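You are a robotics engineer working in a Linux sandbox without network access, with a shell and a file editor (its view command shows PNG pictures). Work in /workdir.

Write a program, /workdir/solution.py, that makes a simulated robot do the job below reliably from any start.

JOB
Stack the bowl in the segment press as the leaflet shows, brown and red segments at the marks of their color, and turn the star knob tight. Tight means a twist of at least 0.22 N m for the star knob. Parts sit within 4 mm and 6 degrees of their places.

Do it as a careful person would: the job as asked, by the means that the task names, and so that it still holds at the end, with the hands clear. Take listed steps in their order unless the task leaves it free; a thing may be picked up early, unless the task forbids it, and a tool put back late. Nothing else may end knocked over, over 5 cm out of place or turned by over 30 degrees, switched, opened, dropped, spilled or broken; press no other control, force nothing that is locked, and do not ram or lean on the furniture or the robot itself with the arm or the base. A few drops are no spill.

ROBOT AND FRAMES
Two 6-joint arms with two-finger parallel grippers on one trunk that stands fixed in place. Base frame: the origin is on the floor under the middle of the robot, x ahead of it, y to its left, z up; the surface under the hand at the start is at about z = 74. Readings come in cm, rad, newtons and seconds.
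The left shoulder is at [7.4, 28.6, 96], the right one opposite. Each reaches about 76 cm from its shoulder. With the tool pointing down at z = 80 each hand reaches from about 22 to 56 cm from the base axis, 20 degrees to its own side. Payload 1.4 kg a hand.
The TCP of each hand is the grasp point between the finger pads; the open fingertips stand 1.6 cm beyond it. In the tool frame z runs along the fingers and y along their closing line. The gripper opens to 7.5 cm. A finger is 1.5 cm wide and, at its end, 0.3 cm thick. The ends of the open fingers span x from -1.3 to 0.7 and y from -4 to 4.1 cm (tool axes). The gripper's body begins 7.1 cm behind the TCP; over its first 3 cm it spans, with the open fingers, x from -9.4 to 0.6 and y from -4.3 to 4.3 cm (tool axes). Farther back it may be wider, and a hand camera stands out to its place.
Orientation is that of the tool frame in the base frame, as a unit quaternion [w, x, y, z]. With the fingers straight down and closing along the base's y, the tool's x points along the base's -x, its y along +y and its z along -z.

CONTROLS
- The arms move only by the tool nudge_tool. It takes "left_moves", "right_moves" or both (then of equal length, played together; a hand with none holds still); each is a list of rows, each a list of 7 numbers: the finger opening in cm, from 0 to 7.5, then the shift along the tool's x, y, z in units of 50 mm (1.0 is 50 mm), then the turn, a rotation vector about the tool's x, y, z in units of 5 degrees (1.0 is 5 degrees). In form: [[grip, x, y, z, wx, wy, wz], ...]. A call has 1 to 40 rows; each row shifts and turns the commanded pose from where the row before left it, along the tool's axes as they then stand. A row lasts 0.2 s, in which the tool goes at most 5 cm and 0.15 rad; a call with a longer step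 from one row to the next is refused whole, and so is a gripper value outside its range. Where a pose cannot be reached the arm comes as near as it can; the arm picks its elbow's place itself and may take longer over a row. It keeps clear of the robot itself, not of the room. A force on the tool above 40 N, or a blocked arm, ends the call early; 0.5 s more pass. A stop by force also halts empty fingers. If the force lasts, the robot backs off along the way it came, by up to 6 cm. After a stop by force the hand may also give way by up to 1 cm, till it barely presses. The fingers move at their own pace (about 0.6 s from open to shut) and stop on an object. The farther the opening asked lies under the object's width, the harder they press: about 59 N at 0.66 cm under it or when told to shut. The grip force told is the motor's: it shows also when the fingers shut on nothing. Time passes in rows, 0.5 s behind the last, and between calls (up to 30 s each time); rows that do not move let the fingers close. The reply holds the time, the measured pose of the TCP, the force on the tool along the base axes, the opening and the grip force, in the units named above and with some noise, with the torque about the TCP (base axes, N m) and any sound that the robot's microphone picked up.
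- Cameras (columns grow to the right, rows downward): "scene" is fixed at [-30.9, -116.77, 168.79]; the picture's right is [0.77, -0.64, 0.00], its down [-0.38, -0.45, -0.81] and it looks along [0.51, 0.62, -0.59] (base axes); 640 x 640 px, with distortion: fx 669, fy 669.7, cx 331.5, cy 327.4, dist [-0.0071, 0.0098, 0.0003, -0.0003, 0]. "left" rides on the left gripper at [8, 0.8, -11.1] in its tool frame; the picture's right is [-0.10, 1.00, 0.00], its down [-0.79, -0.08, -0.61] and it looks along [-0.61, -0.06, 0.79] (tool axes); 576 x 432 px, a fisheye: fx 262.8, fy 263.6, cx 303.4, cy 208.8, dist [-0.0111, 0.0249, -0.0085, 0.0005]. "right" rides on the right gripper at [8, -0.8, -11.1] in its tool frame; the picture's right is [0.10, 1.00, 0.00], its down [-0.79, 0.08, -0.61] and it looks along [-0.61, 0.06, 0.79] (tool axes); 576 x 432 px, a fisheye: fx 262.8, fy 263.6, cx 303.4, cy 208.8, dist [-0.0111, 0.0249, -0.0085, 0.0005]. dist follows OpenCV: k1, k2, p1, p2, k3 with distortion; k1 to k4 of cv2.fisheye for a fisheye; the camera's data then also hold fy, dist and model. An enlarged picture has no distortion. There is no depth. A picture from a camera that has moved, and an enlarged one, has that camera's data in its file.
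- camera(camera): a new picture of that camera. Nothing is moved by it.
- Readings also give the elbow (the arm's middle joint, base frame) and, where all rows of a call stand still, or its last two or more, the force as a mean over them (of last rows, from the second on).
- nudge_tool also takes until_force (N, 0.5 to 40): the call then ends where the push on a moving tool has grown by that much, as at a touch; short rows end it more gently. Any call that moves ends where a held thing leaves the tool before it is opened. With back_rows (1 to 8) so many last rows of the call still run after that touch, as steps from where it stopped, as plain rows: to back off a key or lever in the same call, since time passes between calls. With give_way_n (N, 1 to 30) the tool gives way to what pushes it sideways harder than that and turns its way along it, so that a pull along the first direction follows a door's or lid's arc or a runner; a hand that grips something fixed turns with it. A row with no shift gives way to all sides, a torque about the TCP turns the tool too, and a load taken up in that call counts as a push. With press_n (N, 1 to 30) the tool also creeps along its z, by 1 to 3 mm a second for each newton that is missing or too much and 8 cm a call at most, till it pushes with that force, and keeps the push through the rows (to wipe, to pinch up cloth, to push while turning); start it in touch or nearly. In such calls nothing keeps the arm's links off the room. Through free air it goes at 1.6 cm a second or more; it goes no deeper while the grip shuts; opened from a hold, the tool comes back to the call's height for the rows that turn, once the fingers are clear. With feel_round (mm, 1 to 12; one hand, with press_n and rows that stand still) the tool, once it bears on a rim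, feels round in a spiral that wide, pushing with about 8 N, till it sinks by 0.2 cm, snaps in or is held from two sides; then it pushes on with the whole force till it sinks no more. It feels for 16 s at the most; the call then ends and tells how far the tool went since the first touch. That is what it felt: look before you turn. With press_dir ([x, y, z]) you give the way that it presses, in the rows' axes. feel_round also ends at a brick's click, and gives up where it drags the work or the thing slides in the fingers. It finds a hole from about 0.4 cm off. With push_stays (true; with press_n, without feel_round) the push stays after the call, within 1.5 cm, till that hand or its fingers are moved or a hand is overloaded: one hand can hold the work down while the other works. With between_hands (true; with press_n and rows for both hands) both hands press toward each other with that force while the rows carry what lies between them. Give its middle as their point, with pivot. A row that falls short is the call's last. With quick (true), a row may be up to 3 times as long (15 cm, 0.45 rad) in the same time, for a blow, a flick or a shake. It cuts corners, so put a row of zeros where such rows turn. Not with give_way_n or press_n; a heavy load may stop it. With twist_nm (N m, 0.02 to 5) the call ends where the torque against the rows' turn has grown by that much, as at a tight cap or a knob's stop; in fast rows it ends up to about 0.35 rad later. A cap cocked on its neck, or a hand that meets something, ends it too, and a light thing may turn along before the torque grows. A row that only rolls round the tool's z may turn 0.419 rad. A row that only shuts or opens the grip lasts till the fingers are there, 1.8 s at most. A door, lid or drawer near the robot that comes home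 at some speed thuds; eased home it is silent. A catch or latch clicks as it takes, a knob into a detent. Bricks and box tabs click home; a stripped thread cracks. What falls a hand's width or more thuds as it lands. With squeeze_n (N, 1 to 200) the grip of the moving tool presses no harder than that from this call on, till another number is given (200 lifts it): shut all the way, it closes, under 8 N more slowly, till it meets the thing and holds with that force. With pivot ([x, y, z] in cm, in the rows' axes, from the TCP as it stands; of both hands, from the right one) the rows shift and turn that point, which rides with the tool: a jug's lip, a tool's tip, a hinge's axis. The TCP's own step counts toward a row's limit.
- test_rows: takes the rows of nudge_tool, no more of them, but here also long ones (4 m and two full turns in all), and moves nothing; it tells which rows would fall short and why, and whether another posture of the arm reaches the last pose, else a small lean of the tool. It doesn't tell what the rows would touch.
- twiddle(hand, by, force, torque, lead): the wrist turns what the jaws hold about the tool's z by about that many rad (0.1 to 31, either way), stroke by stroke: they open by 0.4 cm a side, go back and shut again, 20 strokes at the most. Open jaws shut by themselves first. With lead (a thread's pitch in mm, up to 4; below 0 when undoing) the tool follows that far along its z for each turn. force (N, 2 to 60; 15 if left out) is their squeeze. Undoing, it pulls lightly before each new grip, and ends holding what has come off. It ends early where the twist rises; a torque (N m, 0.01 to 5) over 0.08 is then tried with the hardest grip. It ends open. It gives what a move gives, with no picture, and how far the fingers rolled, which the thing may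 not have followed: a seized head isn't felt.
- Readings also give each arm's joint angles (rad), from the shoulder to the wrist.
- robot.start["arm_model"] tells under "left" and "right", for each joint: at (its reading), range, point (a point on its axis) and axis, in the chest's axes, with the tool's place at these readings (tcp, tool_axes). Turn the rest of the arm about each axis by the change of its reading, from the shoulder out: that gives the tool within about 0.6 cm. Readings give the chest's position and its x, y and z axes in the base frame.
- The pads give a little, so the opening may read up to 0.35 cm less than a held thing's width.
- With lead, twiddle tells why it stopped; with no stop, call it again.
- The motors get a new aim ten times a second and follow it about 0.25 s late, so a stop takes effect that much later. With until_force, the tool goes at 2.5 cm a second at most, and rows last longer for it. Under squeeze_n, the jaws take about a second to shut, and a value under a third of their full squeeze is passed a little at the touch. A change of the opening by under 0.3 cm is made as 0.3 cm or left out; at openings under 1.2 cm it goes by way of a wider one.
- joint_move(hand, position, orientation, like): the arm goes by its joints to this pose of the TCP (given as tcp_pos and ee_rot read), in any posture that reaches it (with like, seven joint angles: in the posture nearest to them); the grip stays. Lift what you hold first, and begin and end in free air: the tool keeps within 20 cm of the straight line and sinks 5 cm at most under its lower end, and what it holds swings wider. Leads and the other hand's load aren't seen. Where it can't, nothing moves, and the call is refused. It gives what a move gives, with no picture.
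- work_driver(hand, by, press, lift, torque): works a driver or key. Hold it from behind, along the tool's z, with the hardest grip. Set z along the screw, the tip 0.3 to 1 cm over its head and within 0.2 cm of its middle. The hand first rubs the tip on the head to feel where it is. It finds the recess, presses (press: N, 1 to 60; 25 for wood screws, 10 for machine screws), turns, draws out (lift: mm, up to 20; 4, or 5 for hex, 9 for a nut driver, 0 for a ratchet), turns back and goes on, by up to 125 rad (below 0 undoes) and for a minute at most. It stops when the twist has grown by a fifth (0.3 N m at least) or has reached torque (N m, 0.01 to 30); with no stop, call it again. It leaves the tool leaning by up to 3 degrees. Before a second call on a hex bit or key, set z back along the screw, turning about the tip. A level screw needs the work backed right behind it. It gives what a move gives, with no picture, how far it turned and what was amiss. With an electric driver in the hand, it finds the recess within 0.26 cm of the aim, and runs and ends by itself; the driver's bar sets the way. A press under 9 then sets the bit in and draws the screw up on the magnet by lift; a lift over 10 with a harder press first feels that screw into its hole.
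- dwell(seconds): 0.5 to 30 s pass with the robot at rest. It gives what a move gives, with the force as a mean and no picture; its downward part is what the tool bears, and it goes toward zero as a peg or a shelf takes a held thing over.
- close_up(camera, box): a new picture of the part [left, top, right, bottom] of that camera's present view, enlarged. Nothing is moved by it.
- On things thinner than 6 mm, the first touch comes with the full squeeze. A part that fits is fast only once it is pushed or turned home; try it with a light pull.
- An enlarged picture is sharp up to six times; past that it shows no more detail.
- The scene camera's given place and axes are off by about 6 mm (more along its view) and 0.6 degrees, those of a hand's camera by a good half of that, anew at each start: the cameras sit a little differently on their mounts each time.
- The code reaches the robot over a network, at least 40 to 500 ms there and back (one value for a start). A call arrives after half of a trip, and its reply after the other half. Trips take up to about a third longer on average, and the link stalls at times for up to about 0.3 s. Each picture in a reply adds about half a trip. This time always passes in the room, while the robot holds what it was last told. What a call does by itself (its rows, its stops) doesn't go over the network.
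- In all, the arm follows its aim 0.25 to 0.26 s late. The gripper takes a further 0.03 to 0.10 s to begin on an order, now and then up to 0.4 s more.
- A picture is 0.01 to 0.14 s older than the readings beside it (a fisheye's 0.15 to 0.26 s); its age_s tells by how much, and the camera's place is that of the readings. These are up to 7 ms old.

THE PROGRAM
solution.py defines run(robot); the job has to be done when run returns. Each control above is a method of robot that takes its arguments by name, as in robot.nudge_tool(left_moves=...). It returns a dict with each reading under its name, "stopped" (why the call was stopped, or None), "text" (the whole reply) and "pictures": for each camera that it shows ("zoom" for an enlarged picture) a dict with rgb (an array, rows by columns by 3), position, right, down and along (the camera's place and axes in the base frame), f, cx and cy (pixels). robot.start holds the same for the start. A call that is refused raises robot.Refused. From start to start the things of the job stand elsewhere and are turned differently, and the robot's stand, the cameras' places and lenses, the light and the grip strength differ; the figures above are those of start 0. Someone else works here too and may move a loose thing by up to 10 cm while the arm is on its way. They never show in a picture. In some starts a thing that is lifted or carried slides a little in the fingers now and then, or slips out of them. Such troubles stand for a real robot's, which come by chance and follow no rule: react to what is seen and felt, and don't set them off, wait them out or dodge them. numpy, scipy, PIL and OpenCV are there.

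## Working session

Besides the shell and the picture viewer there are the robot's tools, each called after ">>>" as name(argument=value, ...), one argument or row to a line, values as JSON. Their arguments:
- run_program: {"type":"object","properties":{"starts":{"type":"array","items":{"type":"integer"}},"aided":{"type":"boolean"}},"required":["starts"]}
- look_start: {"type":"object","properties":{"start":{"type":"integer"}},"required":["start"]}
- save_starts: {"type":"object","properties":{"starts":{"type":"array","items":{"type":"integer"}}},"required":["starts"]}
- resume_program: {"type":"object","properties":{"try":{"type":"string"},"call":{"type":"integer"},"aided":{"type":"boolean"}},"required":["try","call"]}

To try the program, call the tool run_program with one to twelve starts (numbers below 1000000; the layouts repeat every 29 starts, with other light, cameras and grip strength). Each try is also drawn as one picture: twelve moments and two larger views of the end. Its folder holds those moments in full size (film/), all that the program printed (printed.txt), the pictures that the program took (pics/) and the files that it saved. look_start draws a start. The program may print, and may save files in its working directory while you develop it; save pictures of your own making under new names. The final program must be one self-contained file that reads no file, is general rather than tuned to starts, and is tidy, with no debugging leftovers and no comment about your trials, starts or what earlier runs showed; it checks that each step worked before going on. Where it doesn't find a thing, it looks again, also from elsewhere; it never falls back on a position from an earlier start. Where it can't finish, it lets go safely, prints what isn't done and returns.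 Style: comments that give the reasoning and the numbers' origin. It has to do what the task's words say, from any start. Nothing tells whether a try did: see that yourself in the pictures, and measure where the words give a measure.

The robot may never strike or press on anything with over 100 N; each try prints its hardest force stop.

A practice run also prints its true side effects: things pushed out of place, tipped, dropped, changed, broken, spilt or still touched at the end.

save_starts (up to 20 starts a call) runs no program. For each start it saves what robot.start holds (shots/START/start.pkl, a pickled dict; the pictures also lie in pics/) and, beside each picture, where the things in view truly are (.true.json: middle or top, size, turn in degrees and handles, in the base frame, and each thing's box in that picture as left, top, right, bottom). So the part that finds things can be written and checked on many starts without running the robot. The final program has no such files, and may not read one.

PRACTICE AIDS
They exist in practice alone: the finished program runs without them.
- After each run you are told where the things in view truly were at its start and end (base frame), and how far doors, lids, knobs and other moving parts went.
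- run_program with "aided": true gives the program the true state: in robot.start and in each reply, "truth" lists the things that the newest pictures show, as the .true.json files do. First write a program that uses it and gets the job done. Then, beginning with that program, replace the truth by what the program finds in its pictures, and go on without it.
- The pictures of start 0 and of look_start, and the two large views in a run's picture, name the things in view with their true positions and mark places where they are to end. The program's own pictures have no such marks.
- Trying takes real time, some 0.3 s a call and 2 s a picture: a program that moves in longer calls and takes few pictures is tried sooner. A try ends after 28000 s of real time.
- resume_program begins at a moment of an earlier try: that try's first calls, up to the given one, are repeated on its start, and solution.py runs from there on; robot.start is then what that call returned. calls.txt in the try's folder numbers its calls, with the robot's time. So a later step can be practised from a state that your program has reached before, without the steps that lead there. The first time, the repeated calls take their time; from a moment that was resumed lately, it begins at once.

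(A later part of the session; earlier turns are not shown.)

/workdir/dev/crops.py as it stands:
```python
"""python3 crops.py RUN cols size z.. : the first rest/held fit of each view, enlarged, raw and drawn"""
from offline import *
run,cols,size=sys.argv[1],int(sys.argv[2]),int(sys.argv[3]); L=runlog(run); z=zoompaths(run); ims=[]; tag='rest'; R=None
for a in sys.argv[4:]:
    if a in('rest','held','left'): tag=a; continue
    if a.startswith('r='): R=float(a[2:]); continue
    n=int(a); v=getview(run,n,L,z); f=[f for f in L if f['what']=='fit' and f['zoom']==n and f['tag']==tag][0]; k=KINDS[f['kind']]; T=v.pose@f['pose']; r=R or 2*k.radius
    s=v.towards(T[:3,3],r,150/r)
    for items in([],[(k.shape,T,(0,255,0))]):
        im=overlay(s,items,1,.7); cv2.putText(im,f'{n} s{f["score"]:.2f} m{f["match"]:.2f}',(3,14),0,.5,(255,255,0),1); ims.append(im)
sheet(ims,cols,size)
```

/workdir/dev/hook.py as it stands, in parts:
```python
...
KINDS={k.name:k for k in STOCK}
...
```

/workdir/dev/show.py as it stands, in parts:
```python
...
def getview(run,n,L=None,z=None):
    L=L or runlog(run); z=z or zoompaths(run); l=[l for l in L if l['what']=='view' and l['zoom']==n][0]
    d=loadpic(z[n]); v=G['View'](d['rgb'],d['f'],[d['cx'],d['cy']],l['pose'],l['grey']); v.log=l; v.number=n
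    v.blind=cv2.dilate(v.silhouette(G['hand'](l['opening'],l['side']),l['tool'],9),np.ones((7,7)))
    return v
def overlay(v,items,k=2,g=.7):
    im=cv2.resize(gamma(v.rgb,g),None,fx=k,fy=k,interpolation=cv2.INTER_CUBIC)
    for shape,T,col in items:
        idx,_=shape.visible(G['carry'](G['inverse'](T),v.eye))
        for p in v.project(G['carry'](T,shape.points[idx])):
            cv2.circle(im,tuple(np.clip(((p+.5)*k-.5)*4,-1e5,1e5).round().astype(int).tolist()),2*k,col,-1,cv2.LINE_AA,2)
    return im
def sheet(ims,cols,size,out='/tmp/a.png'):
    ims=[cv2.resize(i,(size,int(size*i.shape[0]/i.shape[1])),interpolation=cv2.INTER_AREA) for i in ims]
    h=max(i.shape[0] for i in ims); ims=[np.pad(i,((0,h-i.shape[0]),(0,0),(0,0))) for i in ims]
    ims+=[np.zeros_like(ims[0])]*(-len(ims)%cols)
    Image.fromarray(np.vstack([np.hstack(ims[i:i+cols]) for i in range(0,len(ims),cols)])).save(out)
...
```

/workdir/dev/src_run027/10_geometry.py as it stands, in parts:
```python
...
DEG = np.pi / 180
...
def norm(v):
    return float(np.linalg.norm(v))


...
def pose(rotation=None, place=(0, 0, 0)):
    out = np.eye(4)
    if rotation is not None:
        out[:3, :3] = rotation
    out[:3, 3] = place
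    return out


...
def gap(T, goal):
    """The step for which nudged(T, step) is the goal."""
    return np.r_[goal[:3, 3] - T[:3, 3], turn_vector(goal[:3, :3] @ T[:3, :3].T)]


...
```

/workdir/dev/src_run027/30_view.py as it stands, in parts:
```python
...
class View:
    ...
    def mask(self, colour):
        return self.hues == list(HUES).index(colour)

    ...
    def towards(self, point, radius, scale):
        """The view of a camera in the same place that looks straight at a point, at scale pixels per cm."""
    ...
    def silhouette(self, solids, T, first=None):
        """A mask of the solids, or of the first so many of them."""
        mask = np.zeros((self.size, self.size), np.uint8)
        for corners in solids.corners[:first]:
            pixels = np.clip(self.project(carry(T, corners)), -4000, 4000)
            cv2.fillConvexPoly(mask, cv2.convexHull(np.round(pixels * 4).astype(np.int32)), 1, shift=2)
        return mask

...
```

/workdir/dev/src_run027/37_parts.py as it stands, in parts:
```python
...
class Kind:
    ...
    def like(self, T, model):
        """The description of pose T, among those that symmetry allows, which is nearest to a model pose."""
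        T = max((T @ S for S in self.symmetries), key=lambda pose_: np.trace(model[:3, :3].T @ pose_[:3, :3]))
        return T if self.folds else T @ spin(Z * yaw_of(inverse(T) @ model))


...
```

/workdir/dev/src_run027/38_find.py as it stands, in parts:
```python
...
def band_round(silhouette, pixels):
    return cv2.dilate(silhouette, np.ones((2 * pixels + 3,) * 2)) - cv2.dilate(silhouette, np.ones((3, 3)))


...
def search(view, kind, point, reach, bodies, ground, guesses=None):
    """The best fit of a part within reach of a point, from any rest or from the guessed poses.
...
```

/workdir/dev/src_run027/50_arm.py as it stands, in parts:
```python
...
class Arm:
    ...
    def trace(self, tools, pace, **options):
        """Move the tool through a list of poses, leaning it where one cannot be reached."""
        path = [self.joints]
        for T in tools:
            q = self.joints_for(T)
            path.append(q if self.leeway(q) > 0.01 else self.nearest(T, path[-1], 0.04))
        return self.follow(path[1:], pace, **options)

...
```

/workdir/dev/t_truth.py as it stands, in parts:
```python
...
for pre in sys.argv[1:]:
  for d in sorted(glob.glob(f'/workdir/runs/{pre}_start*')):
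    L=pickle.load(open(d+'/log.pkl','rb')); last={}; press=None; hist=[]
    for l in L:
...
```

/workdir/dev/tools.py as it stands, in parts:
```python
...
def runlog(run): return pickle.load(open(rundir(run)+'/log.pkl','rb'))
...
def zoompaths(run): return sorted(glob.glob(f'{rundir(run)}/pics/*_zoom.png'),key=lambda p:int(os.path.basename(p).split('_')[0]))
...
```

```bash
cd /workdir/runs; grep -B14 -A8 "hardest at 40" 027_start87/trace.txt | sed 's/ cpu.*//' | cut -c1-330; echo; grep -B8 -A8 "SET ASIDE" 027_start102/trace.txt | sed 's/ cpu.*//'| cut -c1-150; echo;  grep -B6 -A6 "SLIPPED" 027_start103/trace.txt | sed 's/ cpu.*//'| cut -c1-250
```

```text
 191.8 z32    refit TARGET walnut segment [38.1  9.8 76.8] 0.95 [-0.6  0.8  1.7  1.   0.5  0.4]
 191.8 z32    level right 3.75 3.29
 199.0 z33    held 0.94 122 [-1.  -0.  -0.4  0.3  2.  -0. ] open 2.33
 199.0 z33    narrow right [38.3  9.4 82.6] [ 31.8 -17.3  85.1]
 207.8 z36 gate [-1.5 -0.3 -8.6  0.3  0.   0. ]
 209.5 z37 gate [-0.   0.5 -6.9  0.4 -0.3  0. ]
 211.1 z38 gate [ 1.4  0.2 -1.7  0.2 -0.3  0. ]
 212.7 z39 gate [ 0.7 -0.2 -0.   0.1 -0.2 -0.4]
 214.3 z40 gate [ 0.6 -0.4  0.4 -0.  -0.2  0.1]
 216.0 z41 gate [-0.2  0.2  0.5 -0.  -0.  -0.1]
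 218.2 z41   step [ 0.5  0.2 -6.9  0.1 -0.4 -0.3] [-1.7  0.2  3.1]
 219.5 z41   step [ 0.3 -0.4 -2.3 -0.1 -0.6 -0.1] [-1.8  0.2  3.1]
 221.0 z41   step [ 0.  -0.   0.2 -0.5 -0.2  0. ] [1.  2.5 6.2]
 221.0 z42 down [-0.1 -0.3  0.1 -0.4 -0.1  0. ]
 221.0 z42    !! nudge_tool stops so far: 1, the hardest at 40 N stopped in row 1 (right hand): the force on the tool passed its limit at 40 N (the readings are from after the stop)
 225.5 z43 LEFT walnut segment [-0.2 -0.2  0.1  0.4 -0.2 -0.2] 0.87 98
 225.5 z43 PLAN [call 106] walnut segment [42.9  8.9 77. ] t0 lean 20 pinch 0 right -> seat -60 effort 0 lean 20 cost 13
 225.5 z43    narrow right [ 31.6 -17.3  85.1] [42.9  8.3 83. ]
 231.5 z44    refit TARGET walnut segment [42.9  8.9 77. ] 0.98 [-1.   0.2  0.9 -0.1  0.   0.1]
 231.5 z44    level right 4.77 4.29
 242.5 z45    held 0.93 108 [-1.2  0.1  0.1 -0.1 -0.8  0.2] open 2.29
 249.3 z48 gate [ -0.8  -0.1 -11.1  -0.3   0.2   0. ]
 250.9 z49 gate [-0.9 -0.1 -6.2 -0.3  0.1  0. ]
--
1418.5 z344 gate [ 0.6  0.3  1.6 -0.3 -0.2 -0.4]
1420.4 z345 gate [ 0.3  0.2  0.9 -0.4 -0.1 -0.1]
1422.0 z345   step [-0.2 -0.2 -0.4 -0.7  0.1  0.1] [6.8 3.7 1.6]
1422.0 z346 down [-0.3 -0.3 -0.3 -0.6  0.1  0. ]
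1435.0 z347 thread [-0.5  0.6  1.1  0.3  0.5 -1.6]
1464.8 z348 stroke [  0.3  -0.2 169.6] True False False 4.29
1486.6 z349 stroke [  0.3  -0.1 168.7] True False False 4.29
1513.6 z350 stroke [  0.2  -0.  168. ] True False False 4.25
1537.7 z351 stroke [  0.3  -0.2 167.1] True False False 4.25
1562.6 z352 stroke [  0.3  -0.1 166.4] True False False 4.25
1587.0 z353 stroke [  0.3  -0.2 165.7] True False False 4.25
1609.7 z354 stroke [  0.2  -0.2 165. ] True False False 4.25
1636.7 z355 stroke [  0.2  -0.  164.1] True False False 4.25
1657.5 z356 stroke [  0.3  -0.2 163.4] True False False 4.22
1670.3 z357    !! nudge_tool stops so far: 1, the hardest at 40 N stopped in row 32 (right hand): the torque grew by the amount asked
1683.1 z357 stroke [  0.2  -0.1 162.7] True True False 4.22
1710.0 z358 stroke [  0.1  -0.  161.8] True False False 4.22
1720.5 z359    !! nudge_tool stops so far: 1, the hardest at 40 N stopped in row 4 (right hand): the torque grew by the amount asked
1722.8 z359 stroke [  0.1  -0.2 161.9] True True False 4.25
1732.5 z360    !! nudge_tool stops so far: 1, the hardest at 40 N stopped in row 32 (right hand): the torque grew by the amount asked
1743.7 z360 stroke [  0.1   0.1 161.5] True False True 4.22
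1746.8 z361 knob at [ -0.1  -0.1 162.3]
1756.7 z361 END

1008.2 z262   sink [ 0.2  0.7 -2.4  0.4 -0.1  0.1] [1.5 0.5 5.4] 54.4
1008.2 z263 seat [-0.2  1.1 -2.3  0.3  0.   0.1] [1.5 0.5 5.4]
1012.2 z264 LEFT maple ring [-0.1  1.5 -1.1  0.  -0.1 -0.2] 0.91 457
1012.2 z264 PLAN [call 683] padauk ring [ 65.6 -11.3  75.7] t15 lean 43 pinch 4 right -> [51.1  4.7] t0 effort 2 lean 45 cost 36
1030.7 z265    refit TARGET padauk ring [ 65.6 -11.3  75.7] 0.72 [ 6.6 -5.2  5.1 -0.3 -1.5 -0.7]
1043.5 z266    held 0.74 286 [ 0.1  0.2  0.4 -0.3 -1.1  1. ] open 2.51
1043.5 z266 REPLAN False
1043.5 z266   -> False
1043.5 z266 SET ASIDE
1061.4 z266 HUNT padauk ring [40.4  6.3 78. ] False
1074.5 z267   -> [40.4  6.4 76.7]
1074.5 z267 PLAN [call 699] padauk ring [40.4  6.4 76.7] t1 lean 10 pinch 1 left -> seat 0 effort 0 lean 10 cost 13
1079.0 z268    refit TARGET padauk ring [40.4  6.4 76.7] 0.86 [ 0.6  0.6 -1.   0.3  0.3  0.2]
1088.7 z269    held 0.82 367 [-1.7 -0.   0.2  0.2 -0.3 -1. ] open 2.27
1097.0 z272 gate [ 0.7 -1.4 -9.1 -0.  -0.2  0. ]
1098.7 z273 gate [ 0.6 -1.1 -4.3  0.1 -0.7 -0.2]
1100.5 z273   step [ -0.6  -0.3 -12.3   0.5  -0.1  -0.4] [ 0.4 -0.   2.5]

 887.8 z200    level left -2.35 -2.26
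 887.8 z200 PLAN [call 531] spider [42.9 -0.1 78.9] t1 lean 1 pinch 1 right -> seat 60 effort 0 lean 0 cost 10
 902.8 z201    refit TARGET spider [42.9 -0.1 78.9] 0.85 [-1.9 -0.4  7.   0.5 -0.3  0.3]
 902.8 z201    level right 4.86 4.79
 914.7 z202    held 0.03 304 [-0.  0.  0.  0. -0.  0.] open 0.5
 914.7 z202    !! nudge_tool stopped in row 7 (right hand): the held thing left the tool
 920.0 z202 SLIPPED 0.0 [ 41.    1.9 100.4]
 923.3 z202 HUNT spider [42.6 -0.4 99.5] False
 927.7 z203   -> [43.4  2.7 78.3]
 927.7 z203 PLAN [call 547] spider [43.4  2.7 78.3] t74 lean 46 pinch 0 right -> [43.3 -0.5] t15 effort 1 lean 45 cost 34
 933.6 z204    refit TARGET spider [43.4  2.7 78.3] 0.83 [-0.6  1.  -0.8  0.3 -0.1 -0.5]
 933.6 z204    level right 2.95 2.92
 945.0 z205    held 0.73 376 [-0.1 -0.1 -0.   0.2  0.6 -0.3] open 0.55
```

```bash
cd /workdir/dev; python3 show.py 27_103 3 480 200 201 202; cat t_plays.py; python3 t_plays.py 27_87 220 226;  python3 t_plays.py 27_103 902 921
```

```text
import sys; from offline import *
np.set_printoptions(suppress=True,linewidth=200,precision=2)
run=sys.argv[1]; t0,t1=map(float,sys.argv[2:4]); L=runlog(run)
for l in L:
    if l['what']=='play' and t0<=l['t']<=t1:
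        print(f"{l['t']:.1f}",l['side'][0],len(l['aims']),'tcp',l['tool'][:3,3].round(1),'q',l['read'],'lag',((l['aims'][-1]-l['read'])*1000).round(),'F',l['force'],l['opening'],l['options'] or '',(l['stopped'] or '')[:30])
221.0 r 4 tcp [ 31.6 -17.3  80.6] q [ 0.44  0.23  2.31  0.32  1.37 -0.56] lag [ -9.   8.  21. -20.  -5.   9.] F [1.02 2.52 6.15] 2.33  
223.2 r 1 tcp [ 31.8 -17.2  80.7] q [ 0.44  0.23  2.31  0.32  1.38 -0.56] lag [-11.  10.  22. -19.  -7.   9.] F [ 0.2 -0.2 -0.2] 2.74  stopped in row 1 (right hand):
225.5 r 8 tcp [ 31.6 -17.3  85.1] q [ 0.44  0.11  2.23  0.52  1.38 -0.56] lag [  0. -24. -21.  15.  -0.   3.] F [-0.18  0.45 -4.52] 4.92  
902.8 r 36 tcp [41.6  2.8 86. ] q [ 0.85  1.02  0.79  1.28  1.59 -1.3 ] lag [  6.  20.   3. -22. -19. -15.] F [ -9.48 -11.31  -1.39] 2.4  
904.3 r 2 tcp [41.   2.1 82.7] q [ 0.85  1.    0.95  1.15  1.59 -1.31] lag [  5. -48.  25. -40. -20. -11.] F [10.8 11.  -0.4] 2.4  
906.6 r 8 tcp [41.4  2.4 80.5] q [ 0.84  1.02  1.    1.07  1.59 -1.3 ] lag [ -6.  18.  26. -25. -18.  14.] F [-1.08 -0.11  2.72] 2.4  
908.0 r 3 tcp [41.4  2.4 80.6] q [ 0.84  1.02  1.    1.07  1.59 -1.3 ] lag [ -6.  19.  27. -24. -24.  11.] F [0.37 0.8  3.22] 2.4  
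909.3 r 3 tcp [41.3  2.5 80.5] q [ 0.84  1.02  1.    1.07  1.58 -1.31] lag [ -6.  18.  29. -24. -20. -10.] F [-1.87 -0.94  2.48] 2.4  
910.8 r 4 tcp [41.3  2.4 80.5] q [ 0.84  1.02  1.    1.07  1.59 -1.31] lag [ -5.  17.  32. -27.  18.  -7.] F [-0.09  1.02  2.67] 2.4  
912.0 r 1 tcp [41.3  2.3 80.4] q [ 0.84  1.03  1.    1.07  1.59 -1.31] lag [ -6.  15.  31. -28.  13.  -9.] F [-1.65 -0.54  3.34] 0.53 {'squeeze_n': 50} 
914.7 r 10 tcp [41.3  2.2 84.8] q [ 0.84  0.99  0.88  1.23  1.59 -1.31] lag [ -5. -44.  -7.  12.  12.  -6.] F [ 0.5   1.4  -4.43] 0.5  
919.0 r 47 tcp [ 41.    1.9 100.4] q [ 0.85  0.76  0.68  1.45  1.61 -1.31] lag [-743. -631. 1029. -231.  -24. 2947.] F [2.9 2.5 2.8] 0.0  stopped in row 7 (right hand):
920.0 r 1 tcp [ 41.    1.9 100.4] q [ 0.85  0.76  0.68  1.45  1.61 -1.31] lag [ 0.  0.  0. -2.  0.  0.] F [2.38 2.42 1.99] 0.0  
```

View /tmp/a.png

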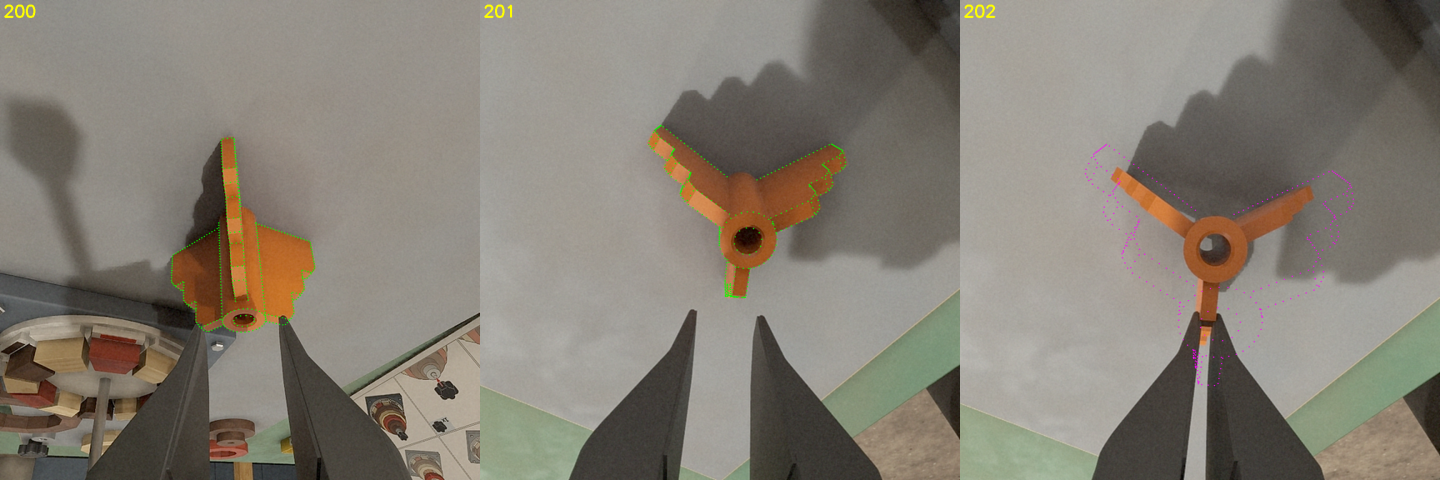

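```bash
cd /workdir/dev; cat > t_held.py <<'E'
from offline import *
rows=[]
for pre in sys.argv[1:]:
  for d in sorted(glob.glob(f'/workdir/runs/{pre}_start*')):
    L=pickle.load(open(d+'/log.pkl','rb'))
    for f in L:
        if f['what']=='fit' and f['tag']=='held': rows.append((round(f['match'],2),f['kind'],d[-12:].strip('/s'),f['zoom'],f['count']))
import collections
for k in sorted({r[1] for r in rows}):
    rs=sorted(r for r in rows if r[1]==k); print(k,len(rs),'p1,p5,p50',np.percentile([r[0] for r in rs],[1,5,50]).round(2),[(r[0],r[2].replace('_start','_'),r[3]) for r in rs[:7] if r[0]<.45])
E
python3 t_held.py 025 026 027
```

```text
base disc 284 p1,p5,p50 [0.63 0.68 0.75] []
maple ring 185 p1,p5,p50 [0.59 0.61 0.75] []
maple segment 1992 p1,p5,p50 [0.52 0.61 0.83] []
padauk ring 183 p1,p5,p50 [0.62 0.66 0.75] []
padauk segment 1174 p1,p5,p50 [0.63 0.68 0.91] []
spider 388 p1,p5,p50 [0.09 0.52 0.8 ] [(0.03, '027_103', 202), (0.07, '027_103', 209), (0.08, '027_103', 211), (0.09, '027_103', 212), (0.09, '027_103', 215), (0.09, '027_103', 216), (0.09, '027_103', 217)]
star knob 359 p1,p5,p50 [0.37 0.52 0.69] [(0.24, '025_79', 381), (0.31, '025_79', 380), (0.32, '025_79', 379), (0.36, '025_79', 376), (0.37, '025_79', 378), (0.38, '025_79', 377), (0.41, '025_79', 373)]
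walnut ring 186 p1,p5,p50 [0.58 0.62 0.74] []
walnut segment 1034 p1,p5,p50 [0.59 0.65 0.86] []
washer 355 p1,p5,p50 [0.56 0.61 0.72] []
```

```bash
cd /workdir/dev; sed -n '/z203 PLAN/,/LEFT spider/p' ../runs/027_start103/trace.txt | sed 's/ cpu.*//' | cut -c1-130 | grep -v "step\|sink" | head -60; python3 show.py 27_103 4 400 207 208 209 211 215 219 222 225
```

```text
 927.7 z203 PLAN [call 547] spider [43.4  2.7 78.3] t74 lean 46 pinch 0 right -> [43.3 -0.5] t15 effort 1 lean 45 cost 34
 933.6 z204    refit TARGET spider [43.4  2.7 78.3] 0.83 [-0.6  1.  -0.8  0.3 -0.1 -0.5]
 933.6 z204    level right 2.95 2.92
 945.0 z205    held 0.73 376 [-0.1 -0.1 -0.   0.2  0.6 -0.3] open 0.55
 960.6 z207    refit TARGET spider [43.5 -0.7 79.1] 0.73 [ 1.9 -4.6  2.2  0.3  0.   0. ]
 960.6 z207 PLAN [call 565] spider [43.7 -1.2 79.3] t0 lean 0 pinch 1 right -> seat 60 effort 0 lean 0 cost 10
 964.9 z208    refit TARGET spider [43.7 -1.2 79.3] 0.85 [ 0.9  0.5  1.6 -0.2 -0.4  0.2]
 964.9 z208    level right 3.33 3.29
 974.0 z209    held 0.07 311 [-0. -0. -0.  0.  0. -0.] open 0.53
 978.9 z210    press right 0.49 640 [-1.1  1.2  1.5 -0.1  0.  -0.1]
 978.9 z211    held 0.08 311 [-0.  0.  0.  0.  0. -0.] open 0.53
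 981.7 z212    held 0.09 312 [-0.  0. -0.  0.  0. -0.] open 0.53
 981.7 z212 gate [  0.3  -3.3 -12.   -0.3   0.5  -0.3]
 983.9 z213    held 0.1 311 [ 0.  0.  0.  0. -0. -0.] open 0.53
 983.9 z213 gate [ 0.1 -3.5 -9.  -0.7 -0.1 -0.4]
 986.0 z214    held 0.11 311 [ 0. -0.  0.  0.  0.  0.] open 0.53
 986.0 z214 gate [-0.2 -3.5 -6.9 -0.8 -0.6 -0.3]
 988.4 z215    held 0.09 311 [ 0. -0.  0.  0.  0. -0.] open 0.53
 988.4 z215 gate [-0.  -3.4  0.1 -0.9  0.  -0. ]
 990.5 z216    held 0.09 311 [-0. -0. -0.  0.  0.  0.] open 0.53
 990.5 z216 gate [-0.1 -3.2  0.2 -1.   0.3 -0.6]
 992.6 z217    held 0.09 311 [-0. -0. -0.  0.  0.  0.] open 0.53
 992.6 z217 gate [ 0.  -3.4  0.2 -1.   0.8  0.2]
 994.6 z218    held 0.09 311 [ 0.  0.  0. -0. -0. -0.] open 0.53
 994.6 z218 gate [ 0.1 -3.6  0.1 -0.9  0.9 -0. ]
 999.5 z219    held 0.39 331 [  8.8  -4.4   9.5  -4.1 -15.7   0.9] open 0.53
 999.5 z219 down [ 2.2 -2.7  9.  14.8  2.8  1.6]
1005.4 z220    held 0.42 338 [-12.6   3.7   1.2   4.   -3.5  -0. ] open 0.55
1012.5 z221    held 0.39 339 [ 0.  0.  0. -0.  0.  0.] open 0.55
1023.8 z222    held 0.41 255 [-4.4  0.   8.3  0.1 -2.3 -0.1] open 0.57
1023.8 z223    held 0.43 253 [-0. -0. -0.  0.  0.  0.] open 0.57
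1023.8 z223 seat [  0.1   0.  -10.2   0.7  -0.4   0.3] [-2.3  1.2  6.1]
1028.8 z224 LEFT spider [-0.6  0.6  0.1 -0.  -0.2  0.1] 0.68 307
```

View /tmp/a.png

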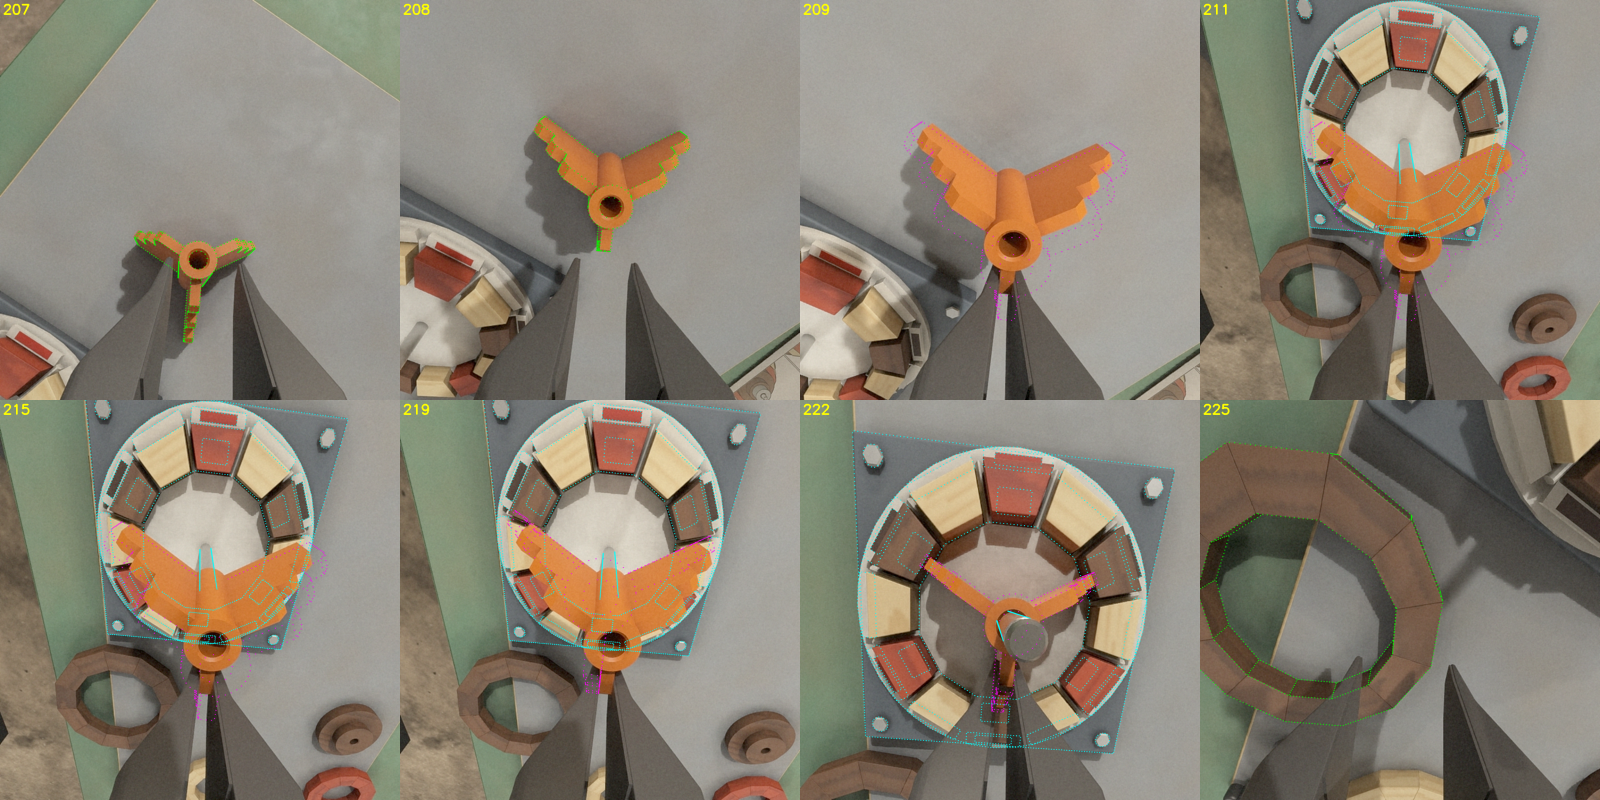

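```bash
cd /workdir/runs; python3 - <<'E'
import re,glob,numpy as np
for f in sorted(glob.glob('02[57]_start*/trace.txt')):
    out=[]
    for l in open(f):
        m=re.search(r'PLAN \[call \d+\] (\w+ ?\w*)',l)
        if m: k=m.group(1)
        m=re.search(r'z(\d+) +held ([\d.]+) \d+ \[(.*?)\]',l)
        if m:
            d=np.array(m.group(3).split(),float)
            if np.linalg.norm(d[:3])>5 or np.linalg.norm(d[3:])>14: out.append(f"z{m.group(1)} {k[0]}{k.split()[-1][:2]} {m.group(2)} {np.linalg.norm(d[:3]):.0f}mm {np.linalg.norm(d[3:]):.0f}d")
    print(f[:12],' | '.join(out))
E
```

```text
025_start61/ 
025_start63/ 
025_start64/ z254 pri 0.82 5mm 2d
025_start66/ z288 mse 0.76 5mm 18d | z289 mse 0.78 4mm 15d | z306 mse 0.83 5mm 17d
025_start68/ 
025_start72/ z211 pri 0.74 8mm 7d
025_start75/ 
025_start76/ z200 mse 0.71 4mm 18d | z245 wri 0.87 7mm 2d | z311 skn 0.56 15mm 6d | z312 skn 0.54 14mm 6d
025_start79/ z73 wse 0.74 7mm 9d | z126 wse 0.9 11mm 2d | z255 mse 0.82 6mm 2d | z365 skn 0.58 1mm 16d
025_start82/ z84 wse 0.94 7mm 1d | z233 mse 0.8 4mm 17d
025_start83/ z159 wse 0.91 10mm 1d | z192 pse 0.94 1mm 15d | z221 mse 0.75 6mm 16d | z222 mse 0.8 6mm 16d | z229 mse 0.69 5mm 8d | z231 mse 0.8 6mm 9d | z252 mse 0.74 4mm 17d | z253 mse 0.8 5mm 16d | z264 mse 0.75 4mm 18d | z290 mse 0.8 5mm 20d | z410 skn 0.64 5mm 6d
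025_start84/ 
027_start100 z157 mse 0.72 6mm 19d | z169 mse 0.76 7mm 8d | z171 mse 0.91 6mm 8d
027_start102 z139 mse 0.79 6mm 31d | z140 mse 0.86 6mm 32d | z174 mse 0.88 4mm 15d
027_start103 z155 mse 0.69 7mm 17d | z219 ssp 0.39 14mm 16d | z220 ssp 0.42 13mm 5d | z222 ssp 0.41 9mm 2d | z270 wwa 0.85 9mm 1d
027_start106 z123 wse 0.78 4mm 22d
027_start87/ z141 mse 0.74 4mm 17d | z142 mse 0.8 4mm 18d | z146 mse 0.72 4mm 15d | z147 mse 0.82 4mm 15d | z153 mse 0.75 4mm 17d | z155 mse 0.84 4mm 17d | z163 mse 0.76 4mm 16d | z164 mse 0.8 4mm 16d
027_start88/ z142 mse 0.74 4mm 16d
027_start89/ z142 mse 0.69 5mm 19d
027_start91/ 
027_start94/ z236 ssp 0.45 12mm 5d
027_start96/ z117 mse 0.75 4mm 15d
027_start98/ z142 mse 0.72 3mm 14d
027_start99/ z186 pse 0.82 8mm 18d
```

```bash
cd /workdir/dev; awk '/z13[4-9] |z14[0-9] |z15[0-5] /' ../runs/027_start87/trace.txt | sed 's/ cpu.*//; s/  */ /g' | cut -c1-110 | head -64; python3 crops.py 27_87 8 200 held 136 140 141 142 145 146 147 152 153 154 155 162 163 164
```

```text
 618.1 z134 gate [ 0.5 0.9 -9.7 0.1 -0.3 -0.3]
 619.7 z135 gate [ 1.2 1.2 -5. 0.4 -0.9 -0.1]
 621.4 z136 gate [-0.9 0.6 -2.9 0.2 -0.4 -0.1]
 623.0 z137 gate [0.3 0.8 1.4 0.1 0. 0. ]
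 624.7 z138 gate [ 1.5 0.2 1.5 0.2 -0. 0.2]
 626.3 z139 gate [ 0.4 -0.7 -0.8 0. 0.5 0.1]
 628.0 z140 gate [ 0.5 -0.8 -0.7 0.1 0.5 0.1]
 630.4 z140 step [ 0.9 0.4 -8. 0.6 0.2 0.4] [-0.3 -2. 3.2]
 632.5 z140 step [-0.5 0.5 -3.9 0.6 0.4 -0.7] [-1.1 -0.6 3.1]
 634.4 z140 step [-0. 0.4 -0. 0.7 -0.1 -0.2] [-0.3 -2.7 4.9]
 634.4 z141 held 0.74 105 [ -3.1 -0.4 -2.5 1.1 -17.4 0.2] open 2.29
 634.4 z141 down [ 0.5 6.6 -3.5 18.2 -1.1 0.3]
 637.0 z142 held 0.8 106 [ 3.5 0.1 1.9 -0.3 17.6 0.4] open 2.29
 639.6 z143 gate [-0.1 0.7 -9.1 0.2 -0.1 -0.3]
 641.3 z144 gate [-0.3 0.7 -5.9 0. -0.4 0.4]
 642.9 z145 gate [ 0.2 -0.1 -3. -0.1 -0.5 0.2]
 644.8 z145 step [ 2. 0.9 -8.1 -0.1 -0.6 0.2] [-0.4 1.4 3.5]
 646.3 z145 step [ 0.7 0.5 -2.2 -0.2 -0.6 -0.3] [-0.3 1.6 3.4]
 647.6 z145 step [ 0.5 0.2 -0.8 -0.2 -0.8 -0.2] [-1.2 0.1 7. ]
 647.6 z146 held 0.72 106 [ -2.6 -0.1 -2.5 0.5 -15.4 -0.2] open 2.29
 647.6 z146 down [ 0.6 5.7 -3.6 15.3 -1.1 -0.1]
 650.2 z147 held 0.82 106 [ 2.6 0.1 2.4 -0.3 15.4 0.1] open 2.29
 652.7 z148 gate [ 1.5 -0.5 -8.8 -0.1 -0.6 -0.1]
 654.3 z149 gate [ 1.3 -0.2 -6.1 0.6 -0.6 0.1]
 656.0 z150 gate [ 1.1 0.4 -1.9 0.6 0.1 0.2]
 657.6 z151 gate [-0.5 -0.1 -1. 0.6 0.5 0.2]
 659.2 z152 gate [-0.2 -0.1 -0.8 0.6 0.4 0.2]
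 660.9 z152 step [ 0.8 0.7 -6.8 0.9 -0.5 0.2] [-0.9 -1.2 2.8]
 662.4 z152 step [ 0.5 0.6 -1.3 0.9 -0.3 -0.2] [ 0.5 -0.5 3.6]
 663.9 z152 step [ 0.1 1.1 -1.2 0.8 -0.4 0. ] [-1.3 -2.8 6.8]
 663.9 z153 held 0.75 105 [ -3.4 -0.3 -1.6 0.6 -16.6 0.1] open 2.29
 663.9 z153 stall [ 0.5 6.4 -3.5 17.3 -0.7 0.3] [0.4 4. 0. ]
 663.9 z154 down [ 0.5 6.4 -3.5 17.3 -0.7 0.3]
 666.8 z155 held 0.84 120 [ 3.5 0.2 1.5 -0.3 16.7 0.2] open 2.29
```

View /tmp/a.png

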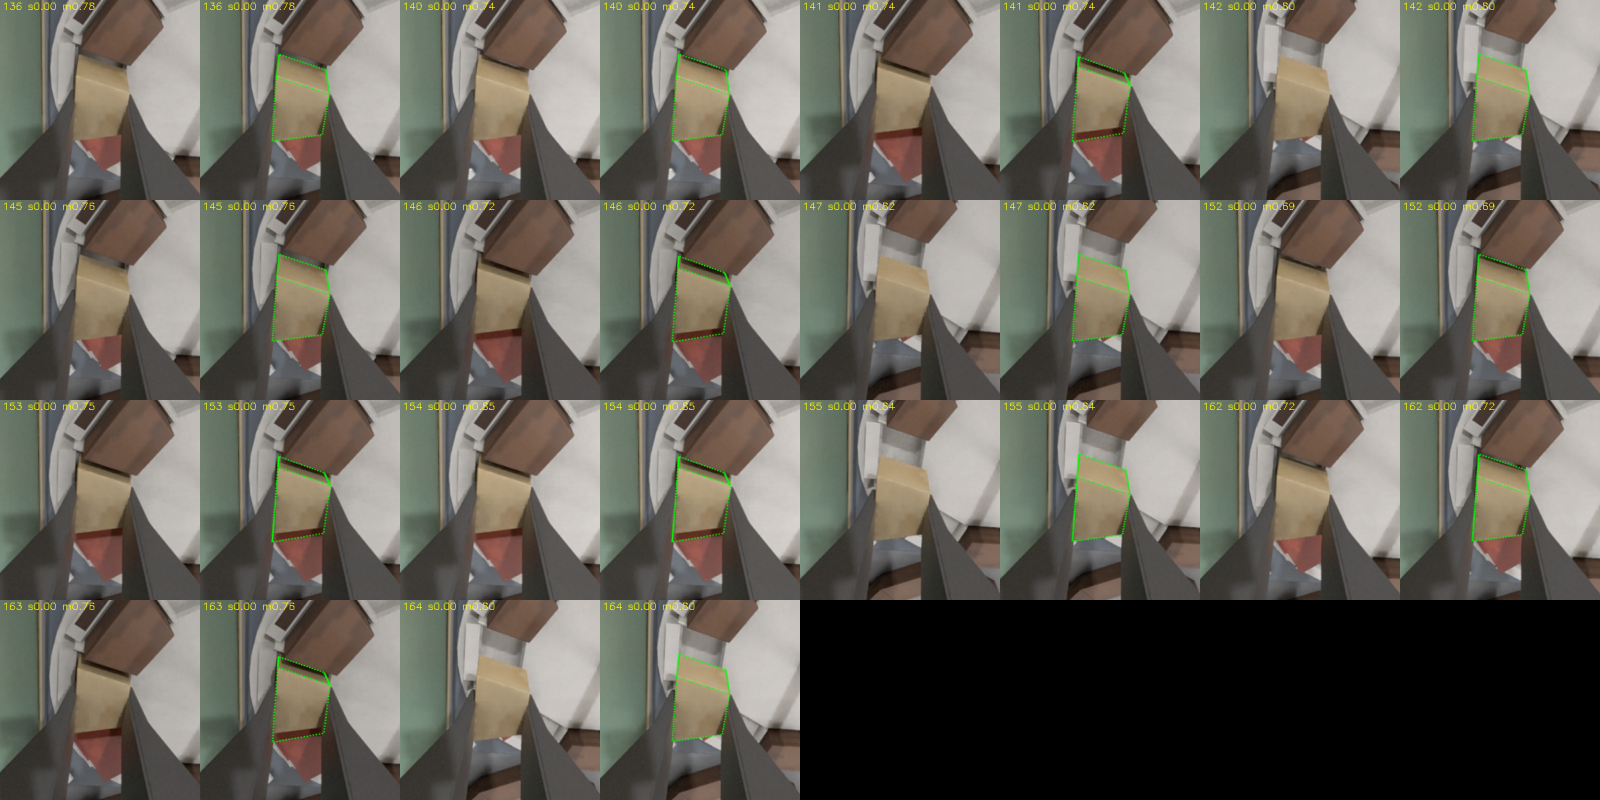

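```bash
cd /workdir/dev; sed -n '95,305p' src/38_find.py
```

```text
                    around = cv2.blur(value * bare, (2 * reach + 1,) * 2) / cv2.blur(bare, (2 * reach + 1,) * 2)
                    bare *= np.where(np.abs(value - around) < 0.15 * around, 1, 0.1)
                if colour == "black":
                    mask = grey & (value < np.where(board, 0.75 * around, 0.7 * view.grey[1]))
                    mask |= value < 0.3 * view.grey[1]  # too dark to have a hue of its own
                else:
                    mask = np.where(board, (value > 1.12 * around) & (grey | view.mask("green")), grey & (value > 40))
            rim = self.rim(view) if colour in ("maple", "steel") else np.zeros_like(mask)
            view.maps[colour] = mask, rim & ~(mask & (value > 1.12 * around)) if colour == "steel" else rim
        return view.maps[colour]

    def rim(self, view):
        """The pixels of the board's edge, whose plywood looks like maple."""
        mask = np.zeros((view.size, view.size), np.uint8)
        for a, b in zip(self.corners, np.roll(self.corners, -1, 0)):
            line = carry(self.pose, np.linspace(a, b, 30))
            line = line[(line - view.eye) @ view.pose[:3, 2] > 4]
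            facing = np.cross(self.pose[:3, :3] @ (b - a), Z) @ (view.eye - carry(self.pose, a)) > 0
            for piece in zip(line, line[1:]):
                pixels = view.project(np.vstack([piece, piece - Z * (BOARD - TABLE) * facing]))
                hull = cv2.convexHull(np.clip(pixels, -3000, 3000).astype(np.int32))
                cv2.fillConvexPoly(mask, hull, 1)
                cv2.polylines(mask, [hull], True, 1, int(np.clip(0.9 * view.scale(piece[0]), 1, 100)))
        return mask > 0


def in_line(view, point, radius, bodies):
    """The bodies that overlap, as the camera sees them, a ball round a point."""
    ray, out = unit(point - view.eye), []
    for solids, T in bodies:
        middle = carry(T, solids.middle) - view.eye
        if middle @ ray > -solids.radius and norm(np.cross(middle, ray)) < solids.radius + 1.2 * radius:
            out.append((solids, T))
    return out


def covered(view, bodies, grown=0.0):
    """The pixels that show the bodies, or lie within grown cm of them."""
    mask = np.zeros((view.size, view.size), np.uint8)
    for solids, T in bodies:
        middle = carry(T, solids.middle)
        if (middle - view.eye) @ view.pose[:3, 2] > 0.6 * solids.radius:
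            pixels = 2 * int(min(grown * view.scale(middle), 25)) + 1
            mask |= cv2.dilate(view.silhouette(solids, T), np.ones((pixels, pixels)))
    return mask > 0


def band_round(silhouette, pixels):
    return cv2.dilate(silhouette, np.ones((2 * pixels + 3,) * 2)) - cv2.dilate(silhouette, np.ones((3, 3)))


def stability(kind, T, ground, bodies):
    """Up to 1, how well a pose could last: the part is borne, propped if it leans, and not inside another."""
    corners = carry(T, kind.solids.points)
    from_bodies = min([apart((kind.solids, T), body, 3) for body in bodies], default=3)
    air = min((corners[:, 2] - ground.level(corners)).min(), from_bodies)
    # Leaning on the board's edge, its middle is beside the board.
    propped = from_bodies < 0.5 or -0.33 < ground.outside(T[:3, 3]) / kind.radius < 1.2
    lean = 0 if propped else kind.nearest_rest(T)[1]
    return np.interp(air, [0.7, 2.0], [1, 0.55]) * np.interp(lean, [0.08, 0.25], [1, 0.72]) * \
        np.interp(from_bodies, [-1.0, -0.4], [0.75, 1])


def rate(view, kind, fit, others, ground):
    """A fit's score from 0 to 1: its edges match, it has its colour, and that colour ends with it."""
    silhouette = view.silhouette(kind.solids, fit.pose)
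    mask, rim = ground.colour(view, kind.colour)
    judged = (view.blind == 0) & ~others & ~rim
    inside = (cv2.erode(silhouette, np.ones((3, 3))) > 0) & judged
    if inside.sum() <= 0.3 * silhouette.sum() or not fit.count:
        return 0.0
    fill, whole = min(1.0, 0.1 + mask[inside].mean()), 1 - 0.4 * (others | (view.blind > 0))[silhouette > 0].mean()
    if kind is WASHER:  # it mirrors its surroundings, and seen edge-on it is like any corner of the board
        plain = (view.mask("grey") | view.mask("green"))[inside].mean()
        facing = abs(unit(view.eye - fit.pose[:3, 3]) @ fit.pose[:3, 2])
        return whole * fit.match * min(1, 0.2 + plain) * min(1, 0.85 + 0.3 * fill) * min(1, 0.55 + 1.3 * facing)
    band = (band_round(silhouette, max(2, int(0.4 * view.scale(fit.pose[:3, 3])))) > 0) & judged
    spill = (mask & band).sum() / max(band.sum(), 1)
    return whole * (0.3 + 0.7 * fit.match) * fill * (1 - (0.3 if kind is KNOB else 0.6) * spill)


def orientations(kind, leaning, rests=None):
    """Poses on z = 0 in which the part may lie; leaning ones are tipped over an edge."""
    poses = []
    for down in kind.rests[:rests]:
        repeats = kind.folds if abs(down[2]) > 0.99 else 1 + kind.flips * (abs(down[0]) > 0.99)
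        yaws = np.arange(0, 360 / repeats, min(15, 120 / repeats) * (1 + leaning)) if repeats else [0]
        poses += [kind.lying(down, yaw * DEG) for yaw in yaws]
    if leaning:
        tilt = np.arctan2(1.5, 1.1 * kind.radius)
        turned = [turn(polar(tilt, way)) @ T[:3, :3] for T in poses for way in POCKETS[::2]]
        poses = [pose(R, Z * kind.drop(R)) for R in turned]
    return poses


def search(view, kind, point, reach, bodies, ground, guesses=None):
    """The best fit of a part within reach of a point, from any rest or from the guessed poses.

    Outlines are compared in a small picture. Parts at the board's edge or on the press may lean.
    """
    small = view.towards(point, kind.radius + reach + 1.2, np.clip(45 / kind.radius, 9, 18))
    bodies = in_line(view, point, kind.radius + reach, bodies) + ground.hiders(view, point, kind.radius)
    in_front = [(solids, T) for solids, T in bodies if solids is not PRESS.solids]
    others, scale = covered(small, in_front), small.scale(point)
    mask, rim = ground.colour(small, kind.colour)
    colour = np.where((small.blind > 0) | others | rim, 0.4, mask).astype(np.float32)
    uneven = abs(ground.outside(point)) < kind.radius or point[2] > BOARD + kind.half + 1.5

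    def best_of(poses, tilt, tries=5):
        ranked = []
        for T in poses:
            silhouette, cut = small.silhouette(kind.solids, T), int(reach * scale)
            template = silhouette - 0.7 * band_round(silhouette, int(0.5 * scale)).astype(np.float32)
            fills = cv2.matchTemplate(colour, template[cut:-cut, cut:-cut], cv2.TM_CCORR) / silhouette.sum()
            shifts = np.subtract(cv2.minMaxLoc(fills)[3], cut) + square_grid(4, 2)
            shifts = square_grid(cut, 2) if kind is WASHER else shifts
            scores = edge_scores(Outline(small, kind.shape, T, most=90), shifts, 3)
            scores += 0.15 * fills[tuple((shifts + cut).T[::-1])] if kind is WASHER else fills.max()
            ranked.append((scores.max(), swung(small, T, shifts[scores.argmax()])))
        fits = []
        for _, T in sorted(ranked, key=lambda entry: -entry[0])[:tries]:
            spread = [1.5, 1.5, 1.0 if uneven else 0.25, tilt, tilt, 0.3]
            if guesses is None and not uneven:
                T[:3, 3] = small.on_level(small.project(T[:3, 3]), ground.level(point) + kind.drop(T))
            if tilt > 0.1:
                T = fit_edges(small, kind.shape, T, spread, 9, bodies).pose
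            fit = fit_edges(small, kind.shape, T, spread, 6, bodies)
            fit.score = rate(small, kind, fit, others, ground) * stability(kind, fit.pose, ground, bodies)
            fits.append(fit)
        return max(fits, key=lambda fit: fit.score), tilt

    def laid(poses):
        floor = max(ground.level(point), point[2] - kind.half - 1.0) if uneven else ground.level(point)
        return [pose(T[:3, :3], small.on_level(small.centre, floor + T[2, 3])) for T in poses]

    poses = guesses or laid(orientations(kind, False))
    fit, tilt = best_of(poses, 0.05, 9) if kind is KNOB else best_of(poses, 0.015)  # the knob rolls on its hub's rim
    if uneven:
        # A free tilt always fits better, the more so if it can hide the washer's faint flank.
        loose, handicap = [best_of(poses, 0.2)], 0.7 if kind is WASHER else 0.2
        if guesses is None and max(fit.score, loose[0][0].score) < 0.85:
            loose.append(best_of(laid(orientations(kind, True)), 0.2, 12))
        fit, tilt = max([(fit, tilt)] + loose, key=lambda entry: entry[0].score - handicap * entry[1])
    if fit.count and view.scale(point) > 1.2 * scale:
        spread = [1.5, 1.5, 1.0 if uneven else 0.25, tilt, tilt, 0.3]
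        fine = fit_edges(view, kind.shape, fit.pose, spread, int(2.5 * view.scale(point) / scale), bodies)
        fit.pose, fit.information = fine.pose, fine.information
    return fit


def resting_point(view, pixel, kind, bodies, ground):
    """Where a part's middle is, if it shows at that pixel and rests on the ground or on a body."""
    points = view.on_level(np.tile(pixel, (60, 1)), np.linspace(BOARD + 14, TABLE, 60)[:, None])
    under = points - Z * kind.half
    borne = under[:, 2] <= ground.level(points) + 0.15
    for solids, T in bodies:
        borne |= solids.distance(carry(inverse(T), under)) < -0.05
    return points[borne.argmax()]


def seeds(view, kind, bodies, ground, anywhere):
    """Places in a view where a part may be that the bodies do not explain: (promise, point, reach).

    The press and its marks show many colours, so it is searched only if the part may be anywhere.
    """
    mask, rim = ground.colour(view, kind.colour)
    alike = [other.solids for other in STOCK if other.colour == kind.colour]
    known = [(solids, T) for solids, T in bodies if not anywhere or solids in alike]
    free = ground.region(view, ground.holds) & (view.blind == 0) & ~covered(view, known, 0.5)
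    masks = [mask & ~rim & free]
    if kind is WASHER:  # a sharp edge parts it from a patch of light beside it, and its hole is a dark spot
        masks.append(masks[0] & (np.hypot(*(slope[..., 0] for slope in view.slopes)) < 0.02))
        value, cm = view.smooth[..., 1], view.scale(view.on_level(np.full(2, view.size / 2), BOARD))
        kernel = cv2.getStructuringElement(cv2.MORPH_ELLIPSE, (int(np.clip(1.8 * cm, 9, 61)),) * 2)
        spots = (value < 0.45 * cv2.morphologyEx(value, cv2.MORPH_CLOSE, kernel)) & view.mask("grey") & free
        masks.append(cv2.dilate(cv2.morphologyEx(spots.astype(np.uint8), cv2.MORPH_OPEN, np.ones((3, 3))), kernel) > 0)
    border = cv2.dilate(np.pad(view.blind[2:-2, 2:-2], 2, constant_values=1), np.ones((5, 5))) > 0
    found = []
    for mask in masks:
        opened = cv2.morphologyEx(mask.astype(np.uint8), cv2.MORPH_OPEN, np.ones((3, 3)))
        _, labels, boxes, _ = cv2.connectedComponentsWithStats(opened)
        for label in 1 + np.flatnonzero(boxes[1:, 4] > 25):
            x, y, width, height, area = boxes[label]
            point = resting_point(view, [x + width / 2, y + height / 2], kind, bodies if anywhere else [], ground)
            scale, cut = view.scale(point), label in labels[border]
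            size = max(width, height) / scale / 2
            if size < 2.5 * kind.radius + 3 and area / scale ** 2 > 0.4 * kind.radius ** 2:
                promise = (0.4 if cut else 1) / norm(point - view.eye)
                found.append((promise, point, np.clip(size - 0.7 * kind.radius, 1.6, 5) + 2 * cut))
    return found


def discover(views, kind, bodies, ground, least=0.55, anywhere=False):
    """Fits of all parts of a kind that the views show besides the bodies, the best first."""
    found, tried = [], []
    for _ in range(3):  # parts that touch form one blob, which gives them up one after the other
        known = list(bodies) + [(kind.solids, fit.pose) for fit in found]
        places = [(*seed, view) for view in views for seed in seeds(view, kind, known, ground, anywhere)]
        before = len(found)
        for _, point, reach, view in sorted(places, key=lambda place: -place[0])[:30]:
            if any(norm(point - fit.pose[:3, 3]) < kind.radius for fit in found[before:]) or \
                    any(view is old and norm(point - spot) < 0.7 for old, spot in tried):
                continue
            tried.append((view, point))
            fit = search(view, kind, point, reach, list(bodies) + [(kind.solids, f.pose) for f in found], ground)
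            apart = all(norm(fit.pose[:3, 3] - other.pose[:3, 3]) > max(1.9, 0.8 * kind.radius) for other in found)
            if fit.score > least and apart and ground.holds(fit.pose[None, :3, 3])[0]:
                found.append(fit)
        if len(found) == before:
            break
    return sorted(found, key=lambda fit: -fit.score)
```

```bash
cd /workdir/dev; cat > t_flip.py <<'E'
"""accepted in-hand changes over 7 deg or 4 mm: colour fill of old and new pose"""
from offline import *
ims=[]; rows=[]
for d in sorted(glob.glob('/workdir/runs/02[57]_start*')):
    run=d[-12:].strip('/s').replace('_start','_').lstrip('0'); L=runlog(run); z=None; last=None
    for l in L:
        if l['what']=='play' and l['options'].get('squeeze_n')==50 and len(l['aims'])==1: last=None
        if l['what']=='fit' and l['tag']=='held':
            kind=KINDS[l['kind']]
            if last is not None and last['kind']==l['kind'] and 'segment' in l['kind']:
                e=gap(last['pose'],kind.like(l['pose'],last['pose']))
                if norm(e[3:])>7*DEG or norm(e[:3])>.4:
                    z=z or zoompaths(run); v=getview(run,l['zoom'],L,z); mask=v.mask(kind.colour); r=[]
                    for P in (last['pose'],l['pose']):
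                        T=v.pose@P; s=v.silhouette(kind.solids,T); ins=(cv2.erode(s,np.ones((3,3)))>0)&(v.blind==0); band=(band_round(s,6)>0)&(v.blind==0)
                        r+=[mask[ins].mean(),mask[band].mean()]
                    rows.append((run,l['zoom'],l['kind'][0],round(norm(e[3:])/DEG),round(l['match'],2),*np.round(r,2).tolist()))
                    s=v.towards(T[:3,3],3.2,30); im=overlay(s,[(kind.shape,T,(0,255,0))],1,.7); cv2.putText(im,f'{len(ims)} {r[2]-r[0]:+.2f} {r[3]-r[1]:+.2f}',(3,14),0,.5,(255,255,0),1); ims.append(im)
            last=l
pickle.dump(rows,open('/tmp/flips.pkl','wb'))
print(' '.join(f'{i}:{r[0]}z{r[1]}' for i,r in enumerate(rows)))
sheet(ims,10,160)
E
python3 t_flip.py
```

```text
0:25_66z288 1:25_66z289 2:25_66z306 3:25_66z307 4:25_68z116 5:25_76z200 6:25_79z73 7:25_79z99 8:25_79z125 9:25_79z126 10:25_79z255 11:25_82z233 12:25_83z213 13:25_83z215 14:25_83z221 15:25_83z222 16:25_83z229 17:25_83z231 18:25_83z252 19:25_83z253 20:25_83z264 21:25_83z290 22:27_100z45 23:27_100z157 24:27_100z169 25:27_100z171 26:27_102z139 27:27_102z140 28:27_102z174 29:27_103z155 30:27_87z141 31:27_87z142 32:27_87z146 33:27_87z147 34:27_87z153 35:27_87z155 36:27_87z163 37:27_87z164 38:27_88z142 39:27_89z142 40:27_96z117 41:27_98z74 42:27_98z140 43:27_98z142
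```

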